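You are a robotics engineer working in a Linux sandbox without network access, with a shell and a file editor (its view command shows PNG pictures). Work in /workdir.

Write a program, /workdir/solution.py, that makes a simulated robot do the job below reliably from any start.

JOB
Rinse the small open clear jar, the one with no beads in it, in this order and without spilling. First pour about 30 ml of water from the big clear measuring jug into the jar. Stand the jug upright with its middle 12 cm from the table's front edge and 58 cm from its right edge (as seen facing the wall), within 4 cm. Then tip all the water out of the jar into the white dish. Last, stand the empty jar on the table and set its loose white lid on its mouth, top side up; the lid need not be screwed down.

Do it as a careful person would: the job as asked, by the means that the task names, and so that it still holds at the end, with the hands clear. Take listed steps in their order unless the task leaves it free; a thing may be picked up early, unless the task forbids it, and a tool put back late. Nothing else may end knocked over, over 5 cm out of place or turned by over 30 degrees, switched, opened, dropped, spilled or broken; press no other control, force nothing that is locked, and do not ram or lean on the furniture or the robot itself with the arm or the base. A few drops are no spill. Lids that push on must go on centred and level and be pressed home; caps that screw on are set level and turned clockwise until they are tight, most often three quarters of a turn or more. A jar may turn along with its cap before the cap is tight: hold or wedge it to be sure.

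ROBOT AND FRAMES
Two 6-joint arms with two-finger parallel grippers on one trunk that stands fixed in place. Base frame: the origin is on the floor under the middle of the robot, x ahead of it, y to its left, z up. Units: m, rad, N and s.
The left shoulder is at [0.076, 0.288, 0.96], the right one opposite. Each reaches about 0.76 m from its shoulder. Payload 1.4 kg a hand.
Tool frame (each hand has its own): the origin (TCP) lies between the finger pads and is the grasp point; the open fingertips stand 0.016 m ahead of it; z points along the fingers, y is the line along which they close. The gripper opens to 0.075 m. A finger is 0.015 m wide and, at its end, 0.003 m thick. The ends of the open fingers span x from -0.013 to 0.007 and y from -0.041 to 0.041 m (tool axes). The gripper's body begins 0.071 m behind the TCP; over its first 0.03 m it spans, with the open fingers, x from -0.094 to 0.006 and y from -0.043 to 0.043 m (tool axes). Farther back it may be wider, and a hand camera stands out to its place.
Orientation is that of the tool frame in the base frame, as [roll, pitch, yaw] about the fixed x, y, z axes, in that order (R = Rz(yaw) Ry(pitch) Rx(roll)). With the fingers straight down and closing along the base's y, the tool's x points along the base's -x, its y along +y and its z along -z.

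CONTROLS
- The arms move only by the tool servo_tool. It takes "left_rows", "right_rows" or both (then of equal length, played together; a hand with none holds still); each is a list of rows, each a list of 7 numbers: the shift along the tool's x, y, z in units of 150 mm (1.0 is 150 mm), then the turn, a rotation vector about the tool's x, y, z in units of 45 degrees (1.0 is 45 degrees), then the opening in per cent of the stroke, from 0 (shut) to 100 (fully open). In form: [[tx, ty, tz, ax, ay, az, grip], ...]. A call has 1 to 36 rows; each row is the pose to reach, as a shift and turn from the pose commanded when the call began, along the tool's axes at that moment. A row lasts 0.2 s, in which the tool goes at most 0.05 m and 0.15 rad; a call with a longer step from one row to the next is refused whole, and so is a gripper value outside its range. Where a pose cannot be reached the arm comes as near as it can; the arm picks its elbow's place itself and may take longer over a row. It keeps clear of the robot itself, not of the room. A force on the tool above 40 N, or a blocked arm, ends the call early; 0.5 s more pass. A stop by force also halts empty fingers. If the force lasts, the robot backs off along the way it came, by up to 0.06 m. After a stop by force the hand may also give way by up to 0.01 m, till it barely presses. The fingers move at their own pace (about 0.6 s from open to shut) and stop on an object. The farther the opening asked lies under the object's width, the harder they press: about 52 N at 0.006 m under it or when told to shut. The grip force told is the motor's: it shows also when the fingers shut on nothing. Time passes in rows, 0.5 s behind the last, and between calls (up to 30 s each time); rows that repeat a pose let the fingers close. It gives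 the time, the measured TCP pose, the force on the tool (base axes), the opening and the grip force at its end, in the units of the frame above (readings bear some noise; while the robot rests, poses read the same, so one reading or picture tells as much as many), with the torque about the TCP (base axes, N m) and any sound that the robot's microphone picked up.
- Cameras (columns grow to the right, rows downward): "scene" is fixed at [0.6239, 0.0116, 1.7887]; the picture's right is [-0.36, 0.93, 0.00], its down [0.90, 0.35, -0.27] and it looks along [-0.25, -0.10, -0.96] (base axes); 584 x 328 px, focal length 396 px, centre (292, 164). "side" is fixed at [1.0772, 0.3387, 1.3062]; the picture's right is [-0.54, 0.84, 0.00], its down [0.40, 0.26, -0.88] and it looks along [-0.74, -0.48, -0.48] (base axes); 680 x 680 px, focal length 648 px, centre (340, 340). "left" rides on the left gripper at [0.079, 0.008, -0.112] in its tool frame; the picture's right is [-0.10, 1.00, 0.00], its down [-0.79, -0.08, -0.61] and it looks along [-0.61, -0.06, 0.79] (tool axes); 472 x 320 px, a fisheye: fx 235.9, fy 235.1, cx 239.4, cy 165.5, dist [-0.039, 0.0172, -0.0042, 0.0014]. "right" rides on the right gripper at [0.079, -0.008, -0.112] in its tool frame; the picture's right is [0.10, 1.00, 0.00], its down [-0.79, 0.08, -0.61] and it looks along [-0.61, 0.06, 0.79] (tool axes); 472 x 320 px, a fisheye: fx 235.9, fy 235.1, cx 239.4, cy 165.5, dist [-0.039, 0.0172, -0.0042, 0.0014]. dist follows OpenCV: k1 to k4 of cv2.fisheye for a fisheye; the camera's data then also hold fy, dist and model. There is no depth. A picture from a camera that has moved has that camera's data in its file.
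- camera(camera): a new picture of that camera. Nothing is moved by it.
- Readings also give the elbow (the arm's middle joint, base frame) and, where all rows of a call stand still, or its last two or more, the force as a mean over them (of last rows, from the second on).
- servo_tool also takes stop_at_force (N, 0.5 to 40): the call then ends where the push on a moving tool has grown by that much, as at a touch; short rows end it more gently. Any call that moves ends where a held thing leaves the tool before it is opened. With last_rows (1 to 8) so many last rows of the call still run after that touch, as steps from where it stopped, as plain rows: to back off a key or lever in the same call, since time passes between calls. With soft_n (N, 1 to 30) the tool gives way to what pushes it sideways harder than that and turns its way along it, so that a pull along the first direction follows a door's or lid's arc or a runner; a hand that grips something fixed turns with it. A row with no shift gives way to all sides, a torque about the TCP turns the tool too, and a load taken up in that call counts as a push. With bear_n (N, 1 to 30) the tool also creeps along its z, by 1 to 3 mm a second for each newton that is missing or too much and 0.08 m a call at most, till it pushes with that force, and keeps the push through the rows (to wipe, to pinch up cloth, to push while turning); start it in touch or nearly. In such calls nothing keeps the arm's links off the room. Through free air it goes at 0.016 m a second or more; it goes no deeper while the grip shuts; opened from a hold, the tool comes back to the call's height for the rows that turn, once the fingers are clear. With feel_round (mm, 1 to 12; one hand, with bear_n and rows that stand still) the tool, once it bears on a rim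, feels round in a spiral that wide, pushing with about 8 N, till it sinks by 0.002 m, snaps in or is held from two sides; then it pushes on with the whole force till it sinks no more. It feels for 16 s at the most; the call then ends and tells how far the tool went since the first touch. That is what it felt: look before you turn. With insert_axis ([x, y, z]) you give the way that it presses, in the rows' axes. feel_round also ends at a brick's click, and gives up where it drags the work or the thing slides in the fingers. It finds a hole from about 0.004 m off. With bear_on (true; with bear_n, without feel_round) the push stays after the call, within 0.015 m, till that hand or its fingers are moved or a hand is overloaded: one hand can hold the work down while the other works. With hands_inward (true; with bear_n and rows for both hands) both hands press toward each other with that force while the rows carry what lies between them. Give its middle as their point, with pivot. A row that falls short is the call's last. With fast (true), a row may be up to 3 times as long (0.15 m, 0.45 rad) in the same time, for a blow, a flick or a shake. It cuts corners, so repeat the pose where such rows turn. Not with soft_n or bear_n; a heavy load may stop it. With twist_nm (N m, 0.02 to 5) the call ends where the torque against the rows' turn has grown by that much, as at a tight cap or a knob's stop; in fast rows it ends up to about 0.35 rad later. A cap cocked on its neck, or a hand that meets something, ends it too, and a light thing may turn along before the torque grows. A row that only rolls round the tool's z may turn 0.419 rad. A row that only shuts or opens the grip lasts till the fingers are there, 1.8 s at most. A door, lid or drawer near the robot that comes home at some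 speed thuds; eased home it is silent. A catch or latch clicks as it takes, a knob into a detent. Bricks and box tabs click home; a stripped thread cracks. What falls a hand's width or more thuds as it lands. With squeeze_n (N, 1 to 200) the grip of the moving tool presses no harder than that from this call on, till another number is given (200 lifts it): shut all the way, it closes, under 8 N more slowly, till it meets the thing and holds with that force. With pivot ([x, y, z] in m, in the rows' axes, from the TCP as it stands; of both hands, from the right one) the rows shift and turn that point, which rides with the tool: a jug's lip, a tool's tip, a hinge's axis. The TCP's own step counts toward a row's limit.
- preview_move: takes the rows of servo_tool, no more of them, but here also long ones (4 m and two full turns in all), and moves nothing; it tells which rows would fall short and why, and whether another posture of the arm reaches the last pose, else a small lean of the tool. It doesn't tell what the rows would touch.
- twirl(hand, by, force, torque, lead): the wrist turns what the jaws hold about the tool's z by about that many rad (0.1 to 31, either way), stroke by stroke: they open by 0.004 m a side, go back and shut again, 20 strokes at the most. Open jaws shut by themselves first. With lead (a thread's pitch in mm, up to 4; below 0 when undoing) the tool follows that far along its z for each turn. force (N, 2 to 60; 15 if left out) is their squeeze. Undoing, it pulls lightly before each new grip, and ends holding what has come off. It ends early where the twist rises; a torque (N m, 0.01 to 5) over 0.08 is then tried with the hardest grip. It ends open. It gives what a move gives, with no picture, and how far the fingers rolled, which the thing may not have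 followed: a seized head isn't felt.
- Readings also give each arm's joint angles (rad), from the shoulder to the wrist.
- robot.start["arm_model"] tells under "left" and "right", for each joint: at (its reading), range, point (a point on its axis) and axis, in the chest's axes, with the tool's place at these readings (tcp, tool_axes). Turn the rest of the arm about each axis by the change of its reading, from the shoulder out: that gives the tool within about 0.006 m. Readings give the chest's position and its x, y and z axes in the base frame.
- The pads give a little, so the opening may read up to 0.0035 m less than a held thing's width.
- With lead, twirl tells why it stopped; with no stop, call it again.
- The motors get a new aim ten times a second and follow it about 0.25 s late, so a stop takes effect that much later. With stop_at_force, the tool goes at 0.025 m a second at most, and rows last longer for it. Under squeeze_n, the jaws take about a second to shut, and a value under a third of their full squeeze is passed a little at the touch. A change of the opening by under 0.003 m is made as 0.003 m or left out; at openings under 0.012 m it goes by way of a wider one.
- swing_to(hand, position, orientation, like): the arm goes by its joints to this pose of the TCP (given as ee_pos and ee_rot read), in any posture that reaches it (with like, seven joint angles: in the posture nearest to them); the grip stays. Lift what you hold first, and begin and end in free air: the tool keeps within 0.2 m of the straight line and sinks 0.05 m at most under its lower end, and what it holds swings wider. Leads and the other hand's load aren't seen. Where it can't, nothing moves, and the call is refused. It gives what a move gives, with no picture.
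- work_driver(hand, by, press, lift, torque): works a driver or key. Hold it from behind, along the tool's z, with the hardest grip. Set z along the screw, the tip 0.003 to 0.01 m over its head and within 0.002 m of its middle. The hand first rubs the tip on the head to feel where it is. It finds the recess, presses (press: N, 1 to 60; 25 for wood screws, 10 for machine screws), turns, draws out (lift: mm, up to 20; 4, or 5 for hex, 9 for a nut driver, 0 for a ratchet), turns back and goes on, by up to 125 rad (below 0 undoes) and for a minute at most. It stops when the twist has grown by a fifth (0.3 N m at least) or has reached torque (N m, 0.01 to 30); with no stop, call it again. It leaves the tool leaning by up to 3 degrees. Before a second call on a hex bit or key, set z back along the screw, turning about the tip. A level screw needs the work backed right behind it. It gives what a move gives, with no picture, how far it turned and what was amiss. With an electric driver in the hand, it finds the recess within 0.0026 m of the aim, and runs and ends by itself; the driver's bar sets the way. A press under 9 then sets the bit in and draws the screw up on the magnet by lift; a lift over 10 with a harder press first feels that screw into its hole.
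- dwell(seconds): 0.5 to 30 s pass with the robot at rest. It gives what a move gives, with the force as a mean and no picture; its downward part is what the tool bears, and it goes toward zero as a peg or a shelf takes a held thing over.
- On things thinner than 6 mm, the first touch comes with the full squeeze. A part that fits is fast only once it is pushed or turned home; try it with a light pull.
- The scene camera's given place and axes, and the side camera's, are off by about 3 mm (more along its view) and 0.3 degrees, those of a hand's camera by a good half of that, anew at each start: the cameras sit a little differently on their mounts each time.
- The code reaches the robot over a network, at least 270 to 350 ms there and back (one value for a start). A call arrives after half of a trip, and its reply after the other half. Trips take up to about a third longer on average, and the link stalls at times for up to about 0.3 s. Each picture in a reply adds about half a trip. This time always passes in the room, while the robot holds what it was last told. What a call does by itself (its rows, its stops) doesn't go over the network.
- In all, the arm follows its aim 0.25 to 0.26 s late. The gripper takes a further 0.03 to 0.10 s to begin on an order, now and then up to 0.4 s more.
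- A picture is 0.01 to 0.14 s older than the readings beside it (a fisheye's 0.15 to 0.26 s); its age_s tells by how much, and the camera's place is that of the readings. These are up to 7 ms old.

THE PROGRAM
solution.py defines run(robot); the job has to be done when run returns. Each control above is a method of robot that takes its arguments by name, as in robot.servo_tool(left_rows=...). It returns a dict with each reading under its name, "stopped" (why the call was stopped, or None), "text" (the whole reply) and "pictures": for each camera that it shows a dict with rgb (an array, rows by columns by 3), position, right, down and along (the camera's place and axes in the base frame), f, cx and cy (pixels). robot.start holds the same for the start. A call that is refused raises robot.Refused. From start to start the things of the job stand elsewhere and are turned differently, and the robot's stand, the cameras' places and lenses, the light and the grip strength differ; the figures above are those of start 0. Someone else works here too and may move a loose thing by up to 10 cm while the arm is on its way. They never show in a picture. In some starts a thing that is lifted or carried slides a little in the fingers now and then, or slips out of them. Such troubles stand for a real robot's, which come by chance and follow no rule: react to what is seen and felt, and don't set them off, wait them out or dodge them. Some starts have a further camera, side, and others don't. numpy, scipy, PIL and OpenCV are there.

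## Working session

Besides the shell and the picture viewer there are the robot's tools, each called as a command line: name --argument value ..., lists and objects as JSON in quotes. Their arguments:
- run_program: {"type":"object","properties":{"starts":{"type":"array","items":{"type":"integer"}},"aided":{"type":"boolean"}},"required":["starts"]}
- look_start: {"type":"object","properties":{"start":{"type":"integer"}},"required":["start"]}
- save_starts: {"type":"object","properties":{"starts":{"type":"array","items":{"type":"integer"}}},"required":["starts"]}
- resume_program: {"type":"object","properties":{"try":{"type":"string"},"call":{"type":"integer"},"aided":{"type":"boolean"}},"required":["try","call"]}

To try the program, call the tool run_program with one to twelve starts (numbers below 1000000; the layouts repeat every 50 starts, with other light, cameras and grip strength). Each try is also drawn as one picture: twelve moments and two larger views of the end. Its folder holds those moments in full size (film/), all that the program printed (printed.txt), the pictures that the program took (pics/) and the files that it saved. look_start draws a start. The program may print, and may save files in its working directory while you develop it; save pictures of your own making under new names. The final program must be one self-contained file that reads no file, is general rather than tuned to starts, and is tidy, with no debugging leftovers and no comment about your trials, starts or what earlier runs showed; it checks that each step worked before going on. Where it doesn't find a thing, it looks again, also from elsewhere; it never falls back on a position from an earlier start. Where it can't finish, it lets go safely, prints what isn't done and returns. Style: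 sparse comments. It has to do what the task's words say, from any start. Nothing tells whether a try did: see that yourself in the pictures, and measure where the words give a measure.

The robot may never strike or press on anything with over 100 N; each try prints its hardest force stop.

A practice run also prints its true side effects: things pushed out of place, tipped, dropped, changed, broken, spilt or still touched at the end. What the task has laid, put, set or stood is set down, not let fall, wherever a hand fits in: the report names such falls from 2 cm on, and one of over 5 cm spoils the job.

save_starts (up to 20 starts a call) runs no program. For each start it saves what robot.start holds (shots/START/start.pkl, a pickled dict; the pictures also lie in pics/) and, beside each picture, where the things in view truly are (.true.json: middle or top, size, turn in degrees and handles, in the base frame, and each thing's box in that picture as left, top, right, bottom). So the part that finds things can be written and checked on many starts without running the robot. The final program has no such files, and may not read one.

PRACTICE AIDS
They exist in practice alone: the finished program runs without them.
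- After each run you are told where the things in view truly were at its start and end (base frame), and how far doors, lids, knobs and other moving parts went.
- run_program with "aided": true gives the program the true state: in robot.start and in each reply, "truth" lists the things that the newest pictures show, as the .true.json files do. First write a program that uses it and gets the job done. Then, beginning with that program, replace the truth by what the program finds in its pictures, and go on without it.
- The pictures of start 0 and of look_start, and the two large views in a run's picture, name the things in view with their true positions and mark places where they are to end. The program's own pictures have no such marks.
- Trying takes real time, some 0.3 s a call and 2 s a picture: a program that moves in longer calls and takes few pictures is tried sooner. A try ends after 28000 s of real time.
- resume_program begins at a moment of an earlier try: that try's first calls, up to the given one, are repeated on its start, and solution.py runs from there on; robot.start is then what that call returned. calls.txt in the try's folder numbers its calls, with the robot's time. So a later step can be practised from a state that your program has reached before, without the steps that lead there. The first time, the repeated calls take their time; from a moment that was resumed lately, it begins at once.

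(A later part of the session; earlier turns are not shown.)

run_program --starts '[23]' --aided true

```text
start 23: the program ran to its end; ended at 75 s after 78 calls; force stops 0; side effects: none; picture: runs/008_start23/film.png
truly, at the start (base frame, m): water jug middle [0.481, -0.236, 0.832], turned -113.0 degrees; spare bead jar middle [0.402, 0.045, 0.789], turned 117.0 degrees; work table top [0.75, 0.05, 0.76], turned -90.0 degrees; sorting dish middle [0.479, 0.282, 0.772], turned 64.0 degrees; jar lid middle [0.45, 0.15, 0.766], turned -90.0 degrees; round-nose pliers handle middle [0.632, -0.055, 0.766], turned to -0.0 degrees (shut 0.0, open 15.0); sponge middle [0.68, -0.48, 0.776]; brass bangle middle [0.72, -0.37, 0.762], turned -90.0 degrees; round-nose pliers middle [0.657, -0.051, 0.766], turned -90.0 degrees
truly, at the end (base frame, m): water jug middle [0.517, -0.192, 0.832], turned -122.0 degrees; spare bead jar middle [0.402, 0.045, 0.789], turned 117.0 degrees; work table top [0.75, 0.05, 0.76], turned -90.0 degrees; sorting dish middle [0.479, 0.282, 0.772], turned 64.0 degrees; jar lid middle [0.45, 0.15, 0.766], turned -90.0 degrees; round-nose pliers handle middle [0.632, -0.055, 0.766], turned to -0.0 degrees (shut 0.0, open 15.0); round-nose pliers middle [0.657, -0.051, 0.766], turned -90.0 degrees; bead link middle [0.722, 0.113, 0.763], turned 66.0 degrees; sorting dish middle [0.68, 0.38, 0.772], turned -90.0 degrees; sorting dish middle [0.76, 0.47, 0.772], turned -90.0 degrees
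truly, parts that move: round-nose pliers handle turns from 0 (shut) to 15 (open) degrees: -0 at the start, -0 to -0 on the way, -0 at the end
-2.1 -2.7 -0.2] [0.01, 0.03, -0.01]
40 60.0 r t50.7 dp [-0.1 -0.  -1.4] dq [-0.01  0.09 -0.17  1.02  0.16 -0.39] bias [0.  1.6 1.2 0.7 1.9 0. ] m0.22 w 0.0
     jug [0.517, -0.192, 0.832] -122.0 0 [[0.474, -0.26, 0.84]] in tool [107.3  59.8 150.2] [169.6  10.7 134.7] F [-0.8  0.2  1.7] [-0.02, 0.03, -0.04]
45 61.0 r t53.9 dp [-0.3  0.3 -0.4] dq [ 0.02 -0.27  0.04  0.85  0.4  -0.52] bias [ 0.   1.8  1.2 -0.2  1.6  0.6] m0.21 w 0.0
     jug [0.517, -0.192, 0.832] -122.0 0 [[0.474, -0.26, 0.84]] in tool [111.5  63.2 150.6] [173.9  14.3 134.9] F [-0.3 -0.4  0.1] [0.03, 0.04, 0.04]
49 62.0 r t56.5 dp [0.3 0.5 1.6] dq [ 0.02 -0.06  0.21 -1.41  0.05  0.91] bias [-0.   1.8  1.   1.2  1.4 -0.3] m0.19 w 0.0
     jug [0.517, -0.192, 0.832] -122.0 0 [[0.474, -0.26, 0.84]] in tool [116.2  69.2 149.5] [178.8  20.4 134.3] F [0.5 1.  1.3] [0.0, 0.02, 0.04]
53 63.0 r t59.3 dp [0.7 1.4 0.7] dq [ 0.04  0.22 -0.27 -0.47 -0.    0.45] bias [-0.1  1.6  1.3  1.7  1.4 -0.8] m0.18 w 0.0
     jug [0.517, -0.192, 0.832] -122.0 0 [[0.474, -0.26, 0.84]] in tool [118.1  72.3 150. ] [181.5  24.4 135. ] F [-2.2 -3.6  0.7] [0.03, 0.0, 0.06]
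58 64.0 r t62.5 dp [-0.4 -1.4 -0.4] dq [-0.1  -0.49  0.05  1.88  0.23 -1.22] bias [ 0.   2.1  1.2 -0.2  1.3  0.4] m0.17 w 0.0
     jug [0.517, -0.192, 0.832] -122.0 0 [[0.474, -0.26, 0.84]] in tool [116.1  76.5 151.1] [180.3  29.7 136.3] F [1.1 0.6 1.5] [-0.01, 0.0, 0.06]
62 65.0 r t65.2 dp [-0.6  0.4 -0.5] dq [ 0.15  0.37  0.36 -1.99 -0.07  1.52] bias [-0.1  1.7  0.9  1.8  1.2 -1.1] m0.16 w 0.0
     jug [0.517, -0.192, 0.832] -122.0 0 [[0.474, -0.26, 0.84]] in tool [120.5  81.1 150.6] [185.2  34.9 135.8] F [ 0.9 -0.5  2.2] [0.01, 0.08, 0.08]
66 66.0 r t68.0 dp [ 1.3  0.7 -0. ] dq [-0.12 -0.03 -0.08  0.    0.39 -0.43] bias [-0.   1.8  0.9  1.8  1.  -0.6] m0.16 w 0.0
     jug [0.517, -0.192, 0.832] -122.0 0 [[0.474, -0.26, 0.84]] in tool [124.7  82.5 149.5] [189.3  36.1 134.7] F [-0.6 -1.5  1.1] [0.01, 0.0, 0.05]
71 67.0 r t71.1 dp [ 1.3  0.2 -1.2] dq [-0.14  0.35 -0.05 -0.45  0.35  0.71] bias [ 0.1  1.4  1.   2.3  0.7 -1.4] m0.15 w 0.0
     jug [0.517, -0.192, 0.832] -122.0 0 [[0.474, -0.26, 0.84]] in tool [124.1  88.3 149.2] [190.1  43.9 134.6] F [ 1.9 -1.2 -1.1] [0.0, -0.03, 0.03]
75 68.0 r t73.8 dp [-0.4  0.7  0. ] dq [ 0.1  -0.36  0.13  0.88  0.29 -0.81] bias [-0.   1.8  0.8  1.4  0.4 -0.6] m0.14 w 0.0
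     jug [0.517, -0.192, 0.832] -122.0 0 [[0.474, -0.26, 0.84]] in tool [127.9  91.5 151. ] [193.7  47.  136.2] F [-0.5 -0.7  2.2] [0.0, 0.02, 0.01]
```

```bash
cd /workdir; ls; ls parts dev runs; cat parts/a_geom.py parts/b_kin.py parts/c_arm.py parts/d_cam.py
```

```text
dev
parts
pics
runs
shots
solution.py
start0
dev:
base0.py
cam.py
common.py
crop.py
dbg.py
kin.py
m.png
m1.png
mont.py
mp.py
p1.py
p2.py
p3.py
summ.py
t.py

parts:
a_geom.py
b_kin.py
c_arm.py
d_cam.py

runs:
004_start1
005_start1
006_start46
007_start23
008_start23
import cv2
import numpy as np
from scipy import ndimage
from scipy.spatial.transform import Rotation

RAD = np.pi / 180
UP = np.array([0.0, 0.0, 1.0])
TABLE_Z = 0.76


# ---------------------------------------------------------------- geometry

def turn(v):
    angle = np.sqrt(v[0] * v[0] + v[1] * v[1] + v[2] * v[2])
    if angle < 1e-12:
        return np.eye(3)
    x, y, z = v[0] / angle, v[1] / angle, v[2] / angle
    k = np.array([[0, -z, y], [z, 0, -x], [-y, x, 0]])
    return np.eye(3) + np.sin(angle) * k + (1 - np.cos(angle)) * (k @ k)


def turn_of(rot):
    return Rotation.from_matrix(rot).as_rotvec()


def rot_x(a):
    c, s = np.cos(a), np.sin(a)
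    return np.array([[1, 0, 0], [0, c, -s], [0, s, c]])


def rot_y(a):
    c, s = np.cos(a), np.sin(a)
    return np.array([[c, 0, s], [0, 1, 0], [-s, 0, c]])


def rot_z(a):
    c, s = np.cos(a), np.sin(a)
    return np.array([[c, -s, 0], [s, c, 0], [0, 0, 1]])


def pose(p=(0, 0, 0), rot=np.eye(3)):
    t = np.eye(4)
    t[:3, :3], t[:3, 3] = rot, p
    return t


def inv(t):
    return pose(-t[:3, :3].T @ t[:3, 3], t[:3, :3].T)


def apply(t, points):
    return np.asarray(points, float) @ t[:3, :3].T + t[:3, 3]


def shifted(t, by):
    return pose(t[:3, 3] + by, t[:3, :3])


def heading(a):
    return np.array([np.cos(a), np.sin(a), 0.0])


def wrap(a):
    return (a + np.pi) % (2 * np.pi) - np.pi


def on_table(xy, yaw=0.0, height=0.0):
    return pose((xy[0], xy[1], TABLE_Z + height), rot_z(yaw))


def ring(radius, z, n=36):
    a = np.arange(n) * 2 * np.pi / n
    return np.stack([radius * np.cos(a), radius * np.sin(a), np.full(n, z)], 1)


def between(a, b, t, pivot=(0, 0, 0)):
    rot = a[:3, :3] @ turn(t * turn_of(a[:3, :3].T @ b[:3, :3]))
    point = (1 - t) * apply(a, pivot) + t * apply(b, pivot)
    return pose(point - rot @ np.asarray(pivot, float), rot)


# -------------------------------------------------------------- kinematics

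DOWN = np.diag([-1.0, 1.0, -1.0])
BASES = {"left": np.array([0.06, 0.3, 0.96]), "right": np.array([0.06, -0.3, 0.96])}
SHOULDER_OUT, UPPER_ARM, FOREARM, WRIST = 0.02, 0.264, (0.245, 0.0, 0.06), 0.074
WRIST_TO_TCP = np.array([0.044, 0.0, 0.1663])
LOW = np.array([-2.5, -1.536, 0.5, -1.536, -1.536, -2.059])
HIGH = np.array([2.5, 2.059, 3.054, 1.536, 1.536, 2.059])


def aim(yaw, lean):
    """Fingers down, leaning by `lean` toward `yaw`, with the camera behind them."""
    return rot_z(yaw) @ rot_y(-lean) @ DOWN


def chain(side, q):
    """The tool's pose, and a point and the axis of each joint."""
    plane = rot_z(q[0])
    shoulder = BASES[side] + plane[:, 0] * SHOULDER_OUT
    elbow = shoulder + plane @ rot_y(q[1])[:, 2] * UPPER_ARM
    pitch = elbow + plane @ rot_y(q[1] + q[2] - np.pi / 2) @ FOREARM
    link = plane @ rot_y(q[1] + q[2] + q[3] - np.pi)
    wrist = pitch - link[:, 2] * WRIST
    hand = link @ rot_x(q[4])
    rot = hand @ rot_z(q[5]) @ DOWN
    points = np.array([BASES[side], shoulder, elbow, pitch, wrist, wrist])
    axes = np.array([UP, plane[:, 1], plane[:, 1], plane[:, 1], link[:, 0], hand[:, 2]])
    return pose(wrist + rot @ WRIST_TO_TCP, rot), points, axes


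def joints(side, tool):
    """Joint angles for a tool pose; beyond reach the elbow's angle falls under its limit."""
    w = tool[:3, 3] - tool[:3, :3] @ WRIST_TO_TCP - BASES[side]
    yaw = np.arctan2(w[1], w[0])
    m = rot_z(-yaw) @ tool[:3, :3] @ DOWN
    pitch = np.arctan2(m[0, 2], m[2, 2])
    u = np.hypot(w[0], w[1]) + WRIST * np.sin(pitch) - SHOULDER_OUT
    v = w[2] + WRIST * np.cos(pitch)
    fore = np.hypot(FOREARM[0], FOREARM[2])
    cos = (u * u + v * v - UPPER_ARM ** 2 - fore ** 2) / (2 * UPPER_ARM * fore)
    bend = np.arccos(max(cos, -1.0)) if cos < 1 else 1 - cos
    q1 = np.arctan2(u, v) - np.arctan2(fore * np.sin(bend), UPPER_ARM + fore * np.cos(bend))
    q2 = bend + np.arctan2(FOREARM[2], FOREARM[0])
    return np.array([yaw, q1, q2, pitch + np.pi - q1 - q2,
                     -np.arcsin(np.clip(m[1, 2], -1, 1)), np.arctan2(m[1, 0], m[1, 1])])


def margin(q):
    return min((q - LOW).min(), (HIGH - q).min())


# --------------------------------------------------------------------- arm

STIFFNESS = np.array([80.0, 80.0, 80.0, 35.0, 15.0, 15.0])
FRICTION = np.array([0.25, 0.5, 0.4, 0.4, 0.45, 0.3]) * RAD
STROKE = 0.075


class Arm:
    """Follows joint paths, leading the command by the joints' sag and friction."""

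    def __init__(self, robot, side):
        self.robot, self.side = robot, side
        self.take(robot.start)
        self.command = self.q.copy()
        self.goal = self.q.copy()
        self.bias = np.zeros(6)
        self.drag = np.zeros(6)
        self.opening = self.width
        self.weight, self.weight_at = 0.0, np.zeros(3)

    def take(self, reply):
        self.reply = reply
        rot = Rotation.from_euler("xyz", reply[self.side + "_ee_rot"]).as_matrix()
        self.tool = pose(reply[self.side + "_ee_pos"], rot)
        self.q = joints(self.side, self.tool)
        self.force = np.array(reply[self.side + "_force"])
        self.width = reply[self.side + "_gripper_width"]

    @property
    def target(self):
        return chain(self.side, self.goal)[0]

    def sag(self, q):
        tool, points, axes = chain(self.side, q)
        torque = np.cross(apply(tool, self.weight_at) - points, UP * self.weight)
        return (torque * axes).sum(1) / STIFFNESS

    def send(self, commands, **options):
        start = inv(chain(self.side, self.command)[0])
        rows = []
        for q in commands:
            step = start @ chain(self.side, q)[0]
            rows.append([*(step[:3, 3] / 0.15), *(turn_of(step[:3, :3]) / (np.pi / 4)),
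                         min(100.0, 100 * self.opening / STROKE)])
        self.take(self.robot.servo_tool(**{self.side + "_rows": np.array(rows).tolist()}, **options))
        self.command = commands[-1]

    def follow(self, path, learn=True, **options):
        before, previous, commands = self.q.copy(), self.q.copy(), []
        for q in path:
            step = q - previous
            moving = np.abs(step) > 0.04 * RAD
            self.drag[moving] = np.sign(step[moving])
            previous = np.where(moving, q, previous)
            lead = self.sag(q) + self.bias + self.drag * FRICTION
            commands.append(np.clip(q + lead, LOW + 0.004, HIGH - 0.004))
        for i in range(0, len(commands), 36):
            self.send(commands[i:i + 36], **options)
        self.goal = path[-1].copy()
        if learn:
            slid = np.abs(self.q - before) > 0.1 * RAD
            seen = self.command - self.q - self.sag(self.q) - self.drag * FRICTION
            self.bias = np.where(slid, seen, self.bias + 0.5 * (seen - self.bias))

    def line(self, tool, speed=0.12, pivot=(0, 0, 0)):
        start = self.target
        length = max(np.linalg.norm(tool[:3, 3] - start[:3, 3]),
                     0.3 * np.linalg.norm(turn_of(start[:3, :3].T @ tool[:3, :3])))
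        n = int(np.ceil(1.5 * length / (0.2 * speed) + 1e-6))
        t = np.arange(1, n + 1) / n
        return [joints(self.side, between(start, tool, s, pivot)) for s in t * t * (3 - 2 * t)]

    def move(self, tool, speed=0.12, pivot=(0, 0, 0), **options):
        self.follow(self.line(tool, speed, pivot), **options)

    def grip(self, opening, **options):
        self.opening = opening
        self.send([self.command], **options)


# ----------------------------------------------------------------- cameras

class View:
    """One picture with its camera model; `at` is the camera's pose."""

    def __init__(self, picture):
        self.rgb = picture["rgb"]
        axes = np.array([picture["right"], picture["down"], picture["along"]], float).T
        self.at = pose(picture["position"], Rotation.from_matrix(axes).as_matrix())
        self.focal = np.array([picture["f"], picture.get("fy", picture["f"])])
        self.centre = np.array([picture["cx"], picture["cy"]])
        self.dist = picture.get("dist")

    def stretch(self, angle):
        a2, k = angle * angle, self.dist
        return 1 + a2 * (k[0] + a2 * (k[1] + a2 * (k[2] + a2 * k[3])))

    def project(self, points):
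        p = apply(inv(self.at), points)
        if self.dist is None:
            return p[..., :2] / np.maximum(p[..., 2:], 1e-6) * self.focal + self.centre
        r = np.hypot(p[..., 0], p[..., 1]) + 1e-12
        angle = np.arctan2(r, p[..., 2])
        return p[..., :2] * (angle * self.stretch(angle) / r)[..., None] * self.focal + self.centre

    def rays(self, pixels):
        m = (np.asarray(pixels, float) - self.centre) / self.focal
        r = np.hypot(m[..., 0], m[..., 1]) + 1e-12
        angle = np.arctan(r) if self.dist is None else r
        if self.dist is not None:
            for _ in range(6):
                angle = r / self.stretch(angle)
        rays = np.concatenate([m * (np.sin(angle) / r)[..., None], np.cos(angle)[..., None]], -1)
        return rays @ self.at[:3, :3].T

    def hit(self, pixels, z):
        rays = self.rays(pixels)
        return self.at[:3, 3] + rays * ((z - self.at[2, 3]) / rays[..., 2])[..., None]
```

```bash
cd /workdir; cat dev/dbg.py dev/p3.py dev/common.py dev/mp.py; head -40 runs/008_start23/printed.txt; ls runs/008_start23/pics
```

```text
import pickle as _pk, time as _tm
LOG=[]
class Spy:
    def __init__(s,r): s._r=r; s.start=r.start; s.last=r.start; LOG.append(('start',{},r.start,{}))
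    def __getattr__(s,n):
        f=getattr(s._r,n)
        def g(**kw):
            r=f(**kw); s.last=r; LOG.append((n,kw,r,{}))
            if 'out of reach' in r.get('text','') or r.get('stopped'): print('!!',len(LOG)-1,r.get('stopped'),[l for l in r['text'].split('\n') if 'reach' in l or 'clear' in l])
            return r
        return g
def note(**kw): LOG[-1][3].update(kw)
def truth(r,name):
    c=[t for t in r.get('truth',[]) if t['name']==name]
    if name=='sorting dish':
        tb=[t for t in LOG[0][2]['truth'] if t['name']=='work table'][0]['top'][:2]
        c=[t for t in c if min(np.linalg.norm(np.array(t['centre'][:2])-tb-o) for o in ([-.07,.33],[.01,.42]))>0.01]
    return c[0] if c else None
def true_jug(r):
    """pose from centre, handle, yaw, tilt"""
    from scipy.optimize import least_squares
    t=truth(r,'water jug')
    if t is None: return None
    c=np.array(t['centre']); h=np.array(t['handles'][0]); return t,c,h
def state(A,tag=''):
    e=inv(A.target)@A.tool
    note(tag=tag,side=A.side,cmd=A.command.copy(),goal=A.goal.copy(),q=A.q.copy(),drag=A.drag.copy(),sag=A.sag(A.q),bias=A.bias.copy())
    print(len(LOG)-1,tag,A.side[0],'t%.1f'%A.reply['clock'],'dp',np.round((A.tool[:3,3]-A.target[:3,3])*1e3,1),'dq',np.round((A.q-A.goal)/RAD,2),'bias',np.round(A.bias/RAD,1),'m%.2f'%margin(A.command),'w',A.width)
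def dump(): _pk.dump(LOG,open('log.pkl','wb'))
np.set_printoptions(precision=4,suppress=True,linewidth=200)
def run(robot):
    try: main(Spy(robot))
    finally: dump()
def jugshow(R):
    t=truth(R.robot.last,'water jug')
    if t: print('     jug',t['centre'],t['yaw'],t['tilt'],t['handles'],'in tool',np.round(1e3*apply(inv(R.tool),t['centre']),1),np.round(1e3*apply(inv(R.tool),t['handles'][0]),1),'F',R.force,R.reply['right_ft_torque'])
lip=np.array([0.0715,0,0.145])
def GR(b,s,phi): return pose(rot_z(b)@[0.0565,s*0.007,0.119],rot_z(b)@rot_y(3*RAD)@aim(s*90*RAD,phi))
def main(robot):
    L,R=Arm(robot,'left'),Arm(robot,'right')
    t=truth(robot.start,'water jug'); a=t['yaw']*RAD+np.pi
    J=on_table(np.array(t['centre'])+0.0145*heading(a),a)
    jar=np.array(truth(robot.start,'spare bead jar')['centre'])
    L.opening=0.0; L.move(pose([0.33,0.33,0.98],aim(0,0.3)))
    R.move(shifted(R.target,[-0.03,0,0.08])); state(R,'up')
    G=pose([-0.0945,-0.002,0.085],aim(-90*RAD,50*RAD))
    print(joints('right',J@G),margin(joints('right',J@G)))
    R.grip(0.036)
    R.move(J@G@pose([0,0,-0.06])); state(R,'pre'); robot.camera(camera='right')
    R.move(J@G,speed=0.06); state(R,'in'); jugshow(R); robot.camera(camera='right')
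    R.grip(0); R.send([R.command]); state(R,'grip'); jugshow(R); robot.camera(camera='right'); robot.camera(camera='side')
    t=truth(robot.last,'water jug'); a=t['yaw']*RAD+np.pi
    J=on_table(np.array(t['centre'])+0.0145*heading(a),a)
    H=inv(R.tool)@J
    R.goal=R.q.copy()
    R.weight,R.weight_at=6.0,apply(H,[0,0,0.045])
    R.move(shifted(R.target,[0,0,0.03]),speed=0.04); state(R,'lift'); jugshow(R); robot.camera(camera='right')
    az=np.arctan2(jar[1]+0.3,jar[0]-0.06)+65*RAD
    def at(tilt,off=(0,0,0)):
        rot=rot_z(az)@rot_y(tilt*RAD); return pose(np.array([jar[0],jar[1],0.76+0.09])+off-rot@lip,rot)@inv(H)
    for tl,off in((10,-0.08*heading(az)+[0,0,0.08]),(30,-0.03*heading(az)+[0,0,0.06]),(45,(0,0,0.035)),(55,(0,0,0.012))):
        print(margin(joints('right',at(tl,off))))
        R.move(at(tl,off),speed=0.07); state(R,str(tl)); jugshow(R); robot.camera(camera='right')
    for cam in('scene','side'): robot.camera(camera=cam)
    j=np.array([jar[0],jar[1],0.8])
    for i,(yaw,lean,off) in enumerate(((-20,10,(-0.13,0.22,0.19)),(-30,15,(-0.08,0.21,0.16)))):
        rot=aim(yaw*RAD,lean*RAD)
        T=pose(np.r_[jar[:2],0.76]+off-rot@[0.079,0,-0.112],rot); print(T[:3,3],margin(joints('left',T)))
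        L.move(T); state(L,'look'); robot.camera(camera='left')
    for tilt in np.arange(57,68.1,1):
        R.move(at(tilt,(0,0,0.0)),speed=0.02); state(R,str(tilt)); jugshow(R); robot.camera(camera='left'); robot.camera(camera='side'); robot.camera(camera='right')
        if tilt in(60,63,66): robot.camera(camera='scene')
import pickle,json,glob,os,sys
for f in sorted(glob.glob('/workdir/parts/*.py')): exec(open(f).read())
np.set_printoptions(precision=4,suppress=True,linewidth=180)
STARTS=sorted(int(x) for x in os.listdir('/workdir/shots') if os.path.exists(f'/workdir/shots/{x}/start.pkl'))
def load(s):
    d=pickle.load(open(f'/workdir/shots/{s}/start.pkl','rb')); T={}
    for f in glob.glob(f'/workdir/shots/{s}/pics/*.true.json'):
        for t in json.load(open(f))['things']:
            if t['name']=='sorting dish': T.setdefault('dishes',[]).append(t)
            else: T[t['name']]=t
    tb=np.array(T['work table']['top'][:2])
    T['sorting dish']=[t for t in T['dishes'] if min(np.linalg.norm(np.array(t['centre'][:2])-tb-o) for o in ([-.07,.33],[.01,.42]))>0.01][0]
    return d,T
def big(rgb,k): return cv2.resize(np.ascontiguousarray(rgb[:,:,::-1]),None,fx=k,fy=k,interpolation=cv2.INTER_CUBIC)
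def dots(im,uv,k,col=(0,0,255),r=1,off=(0,0)):
    for u,v in np.asarray(uv).reshape(-1,2):
        if abs(u)<5000 and abs(v)<5000: cv2.circle(im,(int(round(((u-off[0]+0.5)*k-0.5)*8)),int(round(((v-off[1]+0.5)*k-0.5)*8))),int(r*8),col,-1,cv2.LINE_AA,3)
def grid(ims,nc,f='/workdir/dev/m.png'):
    H=max(i.shape[0] for i in ims); W=max(i.shape[1] for i in ims)
    ims=[cv2.copyMakeBorder(i if i.ndim==3 else cv2.cvtColor(i,cv2.COLOR_GRAY2BGR),0,H-i.shape[0],0,W-i.shape[1],0) for i in ims]
    while len(ims)%nc: ims.append(ims[0]*0)
    cv2.imwrite(f,np.vstack([np.hstack(ims[i:i+nc]) for i in range(0,len(ims),nc)]))
def label(im,t): cv2.putText(im,str(t),(4,16),0,0.5,(0,255,255),1); return im
def runlog(n): return pickle.load(open(glob.glob(f'/workdir/runs/{int(n):03d}_*')[0]+'/log.pkl','rb'))
import sys,cv2,numpy as np
# montage: mp.py cols scale files...
nc=int(sys.argv[1]); k=float(sys.argv[2]); ims=[]
for f in sys.argv[3:]:
    im=cv2.imread(f); im=cv2.resize(im,None,fx=k,fy=k,interpolation=cv2.INTER_CUBIC if k>=1 else cv2.INTER_AREA)
    cv2.putText(im,f.split('/')[-1][:-4],(5,18),0,0.55,(0,255,255),1); ims.append(im)
H=max(i.shape[0] for i in ims); W=max(i.shape[1] for i in ims)
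ims=[cv2.copyMakeBorder(i,0,H-i.shape[0],0,W-i.shape[1],0) for i in ims]
while len(ims)%nc: ims.append(ims[0]*0)
cv2.imwrite('/workdir/dev/m.png',np.vstack([np.hstack(ims[i:i+nc]) for i in range(0,len(ims),nc)]))
2 up r t4.9 dp [-1.6  0.  -0.4] dq [ 0.04 -0.08  0.22  0.15 -0.    0.19] bias [-0.   0.1 -0.2 -0.1  0.  -0.2] m0.28 w 0.075
[ 0.094   0.2035  2.4128 -0.2838 -0.3727 -0.3343] 0.6412374934528673
4 pre r t10.7 dp [0.6 0.2 0.3] dq [-0.03  0.16 -0.41  0.49  0.   -0.35] bias [ 0.  -0.1  0.2 -0.6 -0.   0.2] m0.56 w 0.036
6 in r t13.8 dp [ 1.8 -1.2  4.1] dq [-0.12 -0.54  0.21 -0.66 -0.18  0.07] bias [ 0.1  0.5 -0.   0.   0.2  0.1] m0.64 w 0.0358
     jug [0.493, -0.237, 0.832] -103.0 0 [[0.475, -0.316, 0.84]] in tool [ 9.2 84.1 16.5] [-6.5  4.4 22.5] F [-3.8  0.2  2.9] [0.09, -0.07, 0.01]
9 grip r t16.7 dp [ 2.5 -0.6  2.9] dq [-0.12 -0.2  -0.04 -0.59  0.05  0.19] bias [ 0.1  0.5 -0.   0.   0.2  0.1] m0.64 w 0.0
     jug [0.498, -0.241, 0.832] -95.0 0 [[0.491, -0.321, 0.84]] in tool [ 4.3 81.5 20.5] [-17.9   5.1  34.3] F [-0.9  0.6  1.1] [-0.03, 0.03, -0.04]
12 lift r t19.7 dp [16.   4.5 19.6] dq [-0.15 -1.05 -1.26 -2.09  1.26 -0.78] bias [ 0.3  1.6  1.3  2.3 -1.1  1. ] m0.73 w 0.0
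     jug [0.499, -0.241, 0.832] -94.0 0 [[0.493, -0.321, 0.84]] in tool [55.8 67.2 42.3] [30.7 -8.3 55.1] F [-1.2  0.  -2.1] [-0.07, -0.11, -0.03]
0.72077204104392
14 10 r t24.2 dp [-4.7 -3.4 -3.1] dq [ 0.04 -0.11 -0.13  1.93 -0.63 -0.1 ] bias [ 0.2  1.7  1.5  0.3 -0.5  1.1] m0.73 w 0.0
     jug [0.511, -0.197, 0.832] -119.0 0 [[0.473, -0.268, 0.84]] in tool [12.3 15.8 89.9] [ 40.3 -54.3  60.7] F [-4.1 -1.9  1.3] [0.03, 0.02, -0.06]
0.7162078843740102
16 30 r t28.0 dp [ 1.5 -0.9  5.5] dq [ 0.12 -0.41  0.33 -1.51 -1.15  0.37] bias [0.1 2.1 1.1 1.8 0.7 0.7] m0.68 w 0.0
     jug [0.517, -0.192, 0.832] -122.0 0 [[0.474, -0.26, 0.84]] in tool [ 66.6  21.5 126.7] [108.  -43.4 102. ] F [-1.5 -3.4 -0.2] [0.08, -0.01, -0.01]
0.4235810331857548
18 45 r t31.1 dp [-1.2 -1.9  1.5] dq [ 0.19  0.2  -0.16  0.35 -1.28  0.29] bias [-0.1  1.9  1.3  1.4  2.1  0.4] m0.39 w 0.0
     jug [0.517, -0.192, 0.832] -122.0 0 [[0.474, -0.26, 0.84]] in tool [ 90.8  36.4 149.6] [144.3 -21.5 131.6] F [-0.8 -2.5  2.6] [0.05, 0.09, 0.07]
0.2837499446580949
20 55 r t33.7 dp [-1.2 -1.8 -2.8] dq [ 0.    0.13  0.7  -0.69  0.08  1.03] bias [-0.1  1.7  0.6  2.1  2.  -0.7] m0.27 w 0.0
     jug [0.517, -0.192, 0.832] -122.0 0 [[0.474, -0.26, 0.84]] in tool [ 99.4  51.8 149.6] [159.5   0.2 133.1] F [ 0.6 -3.6 -0.9] [0.04, -0.03, 0.13]
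[0.3634 0.2317 0.8534] 0.8612520841634641
24 look l t38.3 dp [-2.  -0.9 -0.2] dq [-0.22 -0.14  0.24  0.11 -0.06  0.01] bias [ 0.2  0.2 -0.3  0.1  0.1 -0.2] m0.86 w 0.0
[0.4132 0.2024 0.8323] 0.9771320857817503
26 look l t40.4 dp [ 1.2 -1.  -0.6] dq [-0.12  0.4  -0.45  0.13  0.12  0.22] bias [ 0.3 -0.2  0.2 -0.   0.  -0.4] m0.98 w 0.0
28 57.0 r t42.6 dp [0.5 1.1 1.8] dq [ 0.01 -0.23 -0.52  1.15  0.08 -0.86] bias [-0.1  2.   1.1  1.   1.9  0.2] m0.25 w 0.0
     jug [0.517, -0.192, 0.832] -122.0 0 [[0.474, -0.26, 0.84]] in tool [104.   48.6 149. ] [163.7  -3.5 133. ] F [-0.9  1.3  2.3] [0.0, 0.05, 0.01]
32 58.0 r t45.4 dp [-1.1 -1.4 -2.1] dq [ 0.02  0.16  0.07  0.72 -0.27 -0.49] bias [-0.1  1.8  1.   0.2  2.3  0.7] m0.24 w 0.0
     jug [0.517, -0.192, 0.832] -122.0 0 [[0.474, -0.26, 0.84]] in tool [100.3  53.2 149.7] [161.5   2.7 134.4] F [-1.  -1.7  1.8] [0.03, -0.01, 0.03]
36 59.0 r t48.0 dp [2.2 1.6 1.8] dq [-0.12  0.1  -0.12 -1.43  0.36  1.03] bias [ 0.   1.7  1.2  1.7  2.  -0.3] m0.23 w 0.0
     jug [0.517, -0.192, 0.832] -122.0 0 [[0.474, -0.26, 0.84]] in tool [111.2  56.2 147.4] [172.    5.4 131.4] F [-2.1 -2.7 -0.2] [0.01, 0.03, -0.01]
40 60.0 r t50.7 dp [-0.1 -0.  -1.4] dq [-0.01  0.09 -0.17  1.02  0.16 -0.39] bias [0.  1.6 1.2 0.7 1.9 0. ] m0.22 w 0.0
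     jug [0.517, -0.192, 0.832] -122.0 0 [[0.474, -0.26, 0.84]] in tool [107.3  59.8 150.2] [169.6  10.7 134.7] F [-0.8  0.2  1.7] [-0.02, 0.03, -0.04]
45 61.0 r t53.9 dp [-0.3  0.3 -0.4] dq [ 0.02 -0.27  0.04  0.85  0.4  -0.52] bias [ 0.   1.8  1.2 -0.2  1.6  0.6] m0.21 w 0.0
     jug [0.517, -0.192, 0.832] -122.0 0 [[0.474, -0.26, 0.84]] in tool [111.5  63.2 150.6] [173.9  14.3 134.9] F [-0.3 -0.4  0.1] [0.03, 0.04, 0.04]
49 62.0 r t56.5 dp [0.3 0.5 1.6] dq [ 0.02 -0.06  0.21 -1.41  0.05  0.91] bias [-0.   1.8  1.   1.2  1.4 -0.3] m0.19 w 0.0
     jug [0.517, -0.192, 0.832] -122.0 0 [[0.474, -0.26, 0.84]] in tool [116.2  69.2 149.5] [178.8  20.4 134.3] F [0.5 1.  1.3] [0.0, 0.02, 0.04]
53 63.0 r t59.3 dp [0.7 1.4 0.7] dq [ 0.04  0.22 -0.27 -0.47 -0.    0.45] bias [-0.1  1.6  1.3  1.7  1.4 -0.8] m0.18 w 0.0
     jug [0.517, -0.192, 0.832] -122.0 0 [[0.474, -0.26, 0.84]] in tool [118.1  72.3 150. ] [181.5  24.4 135. ] F [-2.2 -3.6  0.7] [0.03, 0.0, 0.06]
58 64.0 r t62.5 dp [-0.4 -1.4 -0.4] dq [-0.1  -0.49  0.05  1.88  0.23 -1.22] bias [ 0.   2.1  1.2 -0.2  1.3  0.4] m0.17 w 0.0
000_left.json
000_left.png
000_right.json
000_right.png
000_scene.json
000_scene.png
000_side.json
000_side.png
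006_right.json
006_right.png
009_right.json
009_right.png
012_right.json
012_right.png
013_side.json
013_side.png
016_right.json
016_right.png
018_right.json
018_right.png
021_right.json
021_right.png
023_right.json
023_right.png
026_right.json
026_right.png
027_scene.json
027_scene.png
028_side.json
028_side.png
030_left.json
030_left.png
033_left.json
033_left.png
035_left.json
035_left.png
036_side.json
036_side.png
037_right.json
037_right.png
039_left.json
039_left.png
041_side.json
041_side.png
042_right.json
042_right.png
044_left.json
044_left.png
045_side.json
045_side.png
046_right.json
046_right.png
048_left.json
048_left.png
050_side.json
050_side.png
051_right.json
051_right.png
052_scene.json
052_scene.png
054_left.json
054_left.png
055_side.json
055_side.png
056_right.json
056_right.png
058_left.json
058_left.png
059_side.json
059_side.png
060_right.json
060_right.png
063_left.json
063_left.png
064_side.json
064_side.png
065_right.json
065_right.png
066_scene.json
066_scene.png
068_left.json
068_left.png
069_side.json
069_side.png
070_right.json
070_right.png
072_left.json
072_left.png
073_side.json
073_side.png
074_right.json
074_right.png
077_left.json
077_left.png
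078_side.json
078_side.png
079_right.json
079_right.png
080_scene.json
080_scene.png
082_left.json
082_left.png
083_side.json
083_side.png
084_right.json
084_right.png
086_left.json
086_left.png
087_side.json
087_side.png
088_right.json
088_right.png
```

```bash
cd /workdir; P=runs/008_start23/pics; python3 dev/mp.py 2 1.6 $P/006_right.png $P/009_right.png $P/012_right.png $P/033_left.png; cp dev/m.png dev/m1.png; python3 dev/mp.py 2 1.1 $P/013_side.png $P/036_side.png; cat runs/008_start23/calls.txt | head -20
```

```text
1 2.9 s servo_tool
2 4.9 s servo_tool
3 6.2 s servo_tool
4 10.7 s servo_tool
5 11.1 s camera
6 13.8 s servo_tool
7 14.1 s camera
8 15.7 s servo_tool
9 16.7 s servo_tool
10 17.0 s camera
11 17.5 s camera
12 19.7 s servo_tool
13 20.0 s camera
14 24.2 s servo_tool
15 24.6 s camera
16 28.0 s servo_tool
17 28.3 s camera
18 31.1 s servo_tool
19 31.4 s camera
20 33.7 s servo_tool
```

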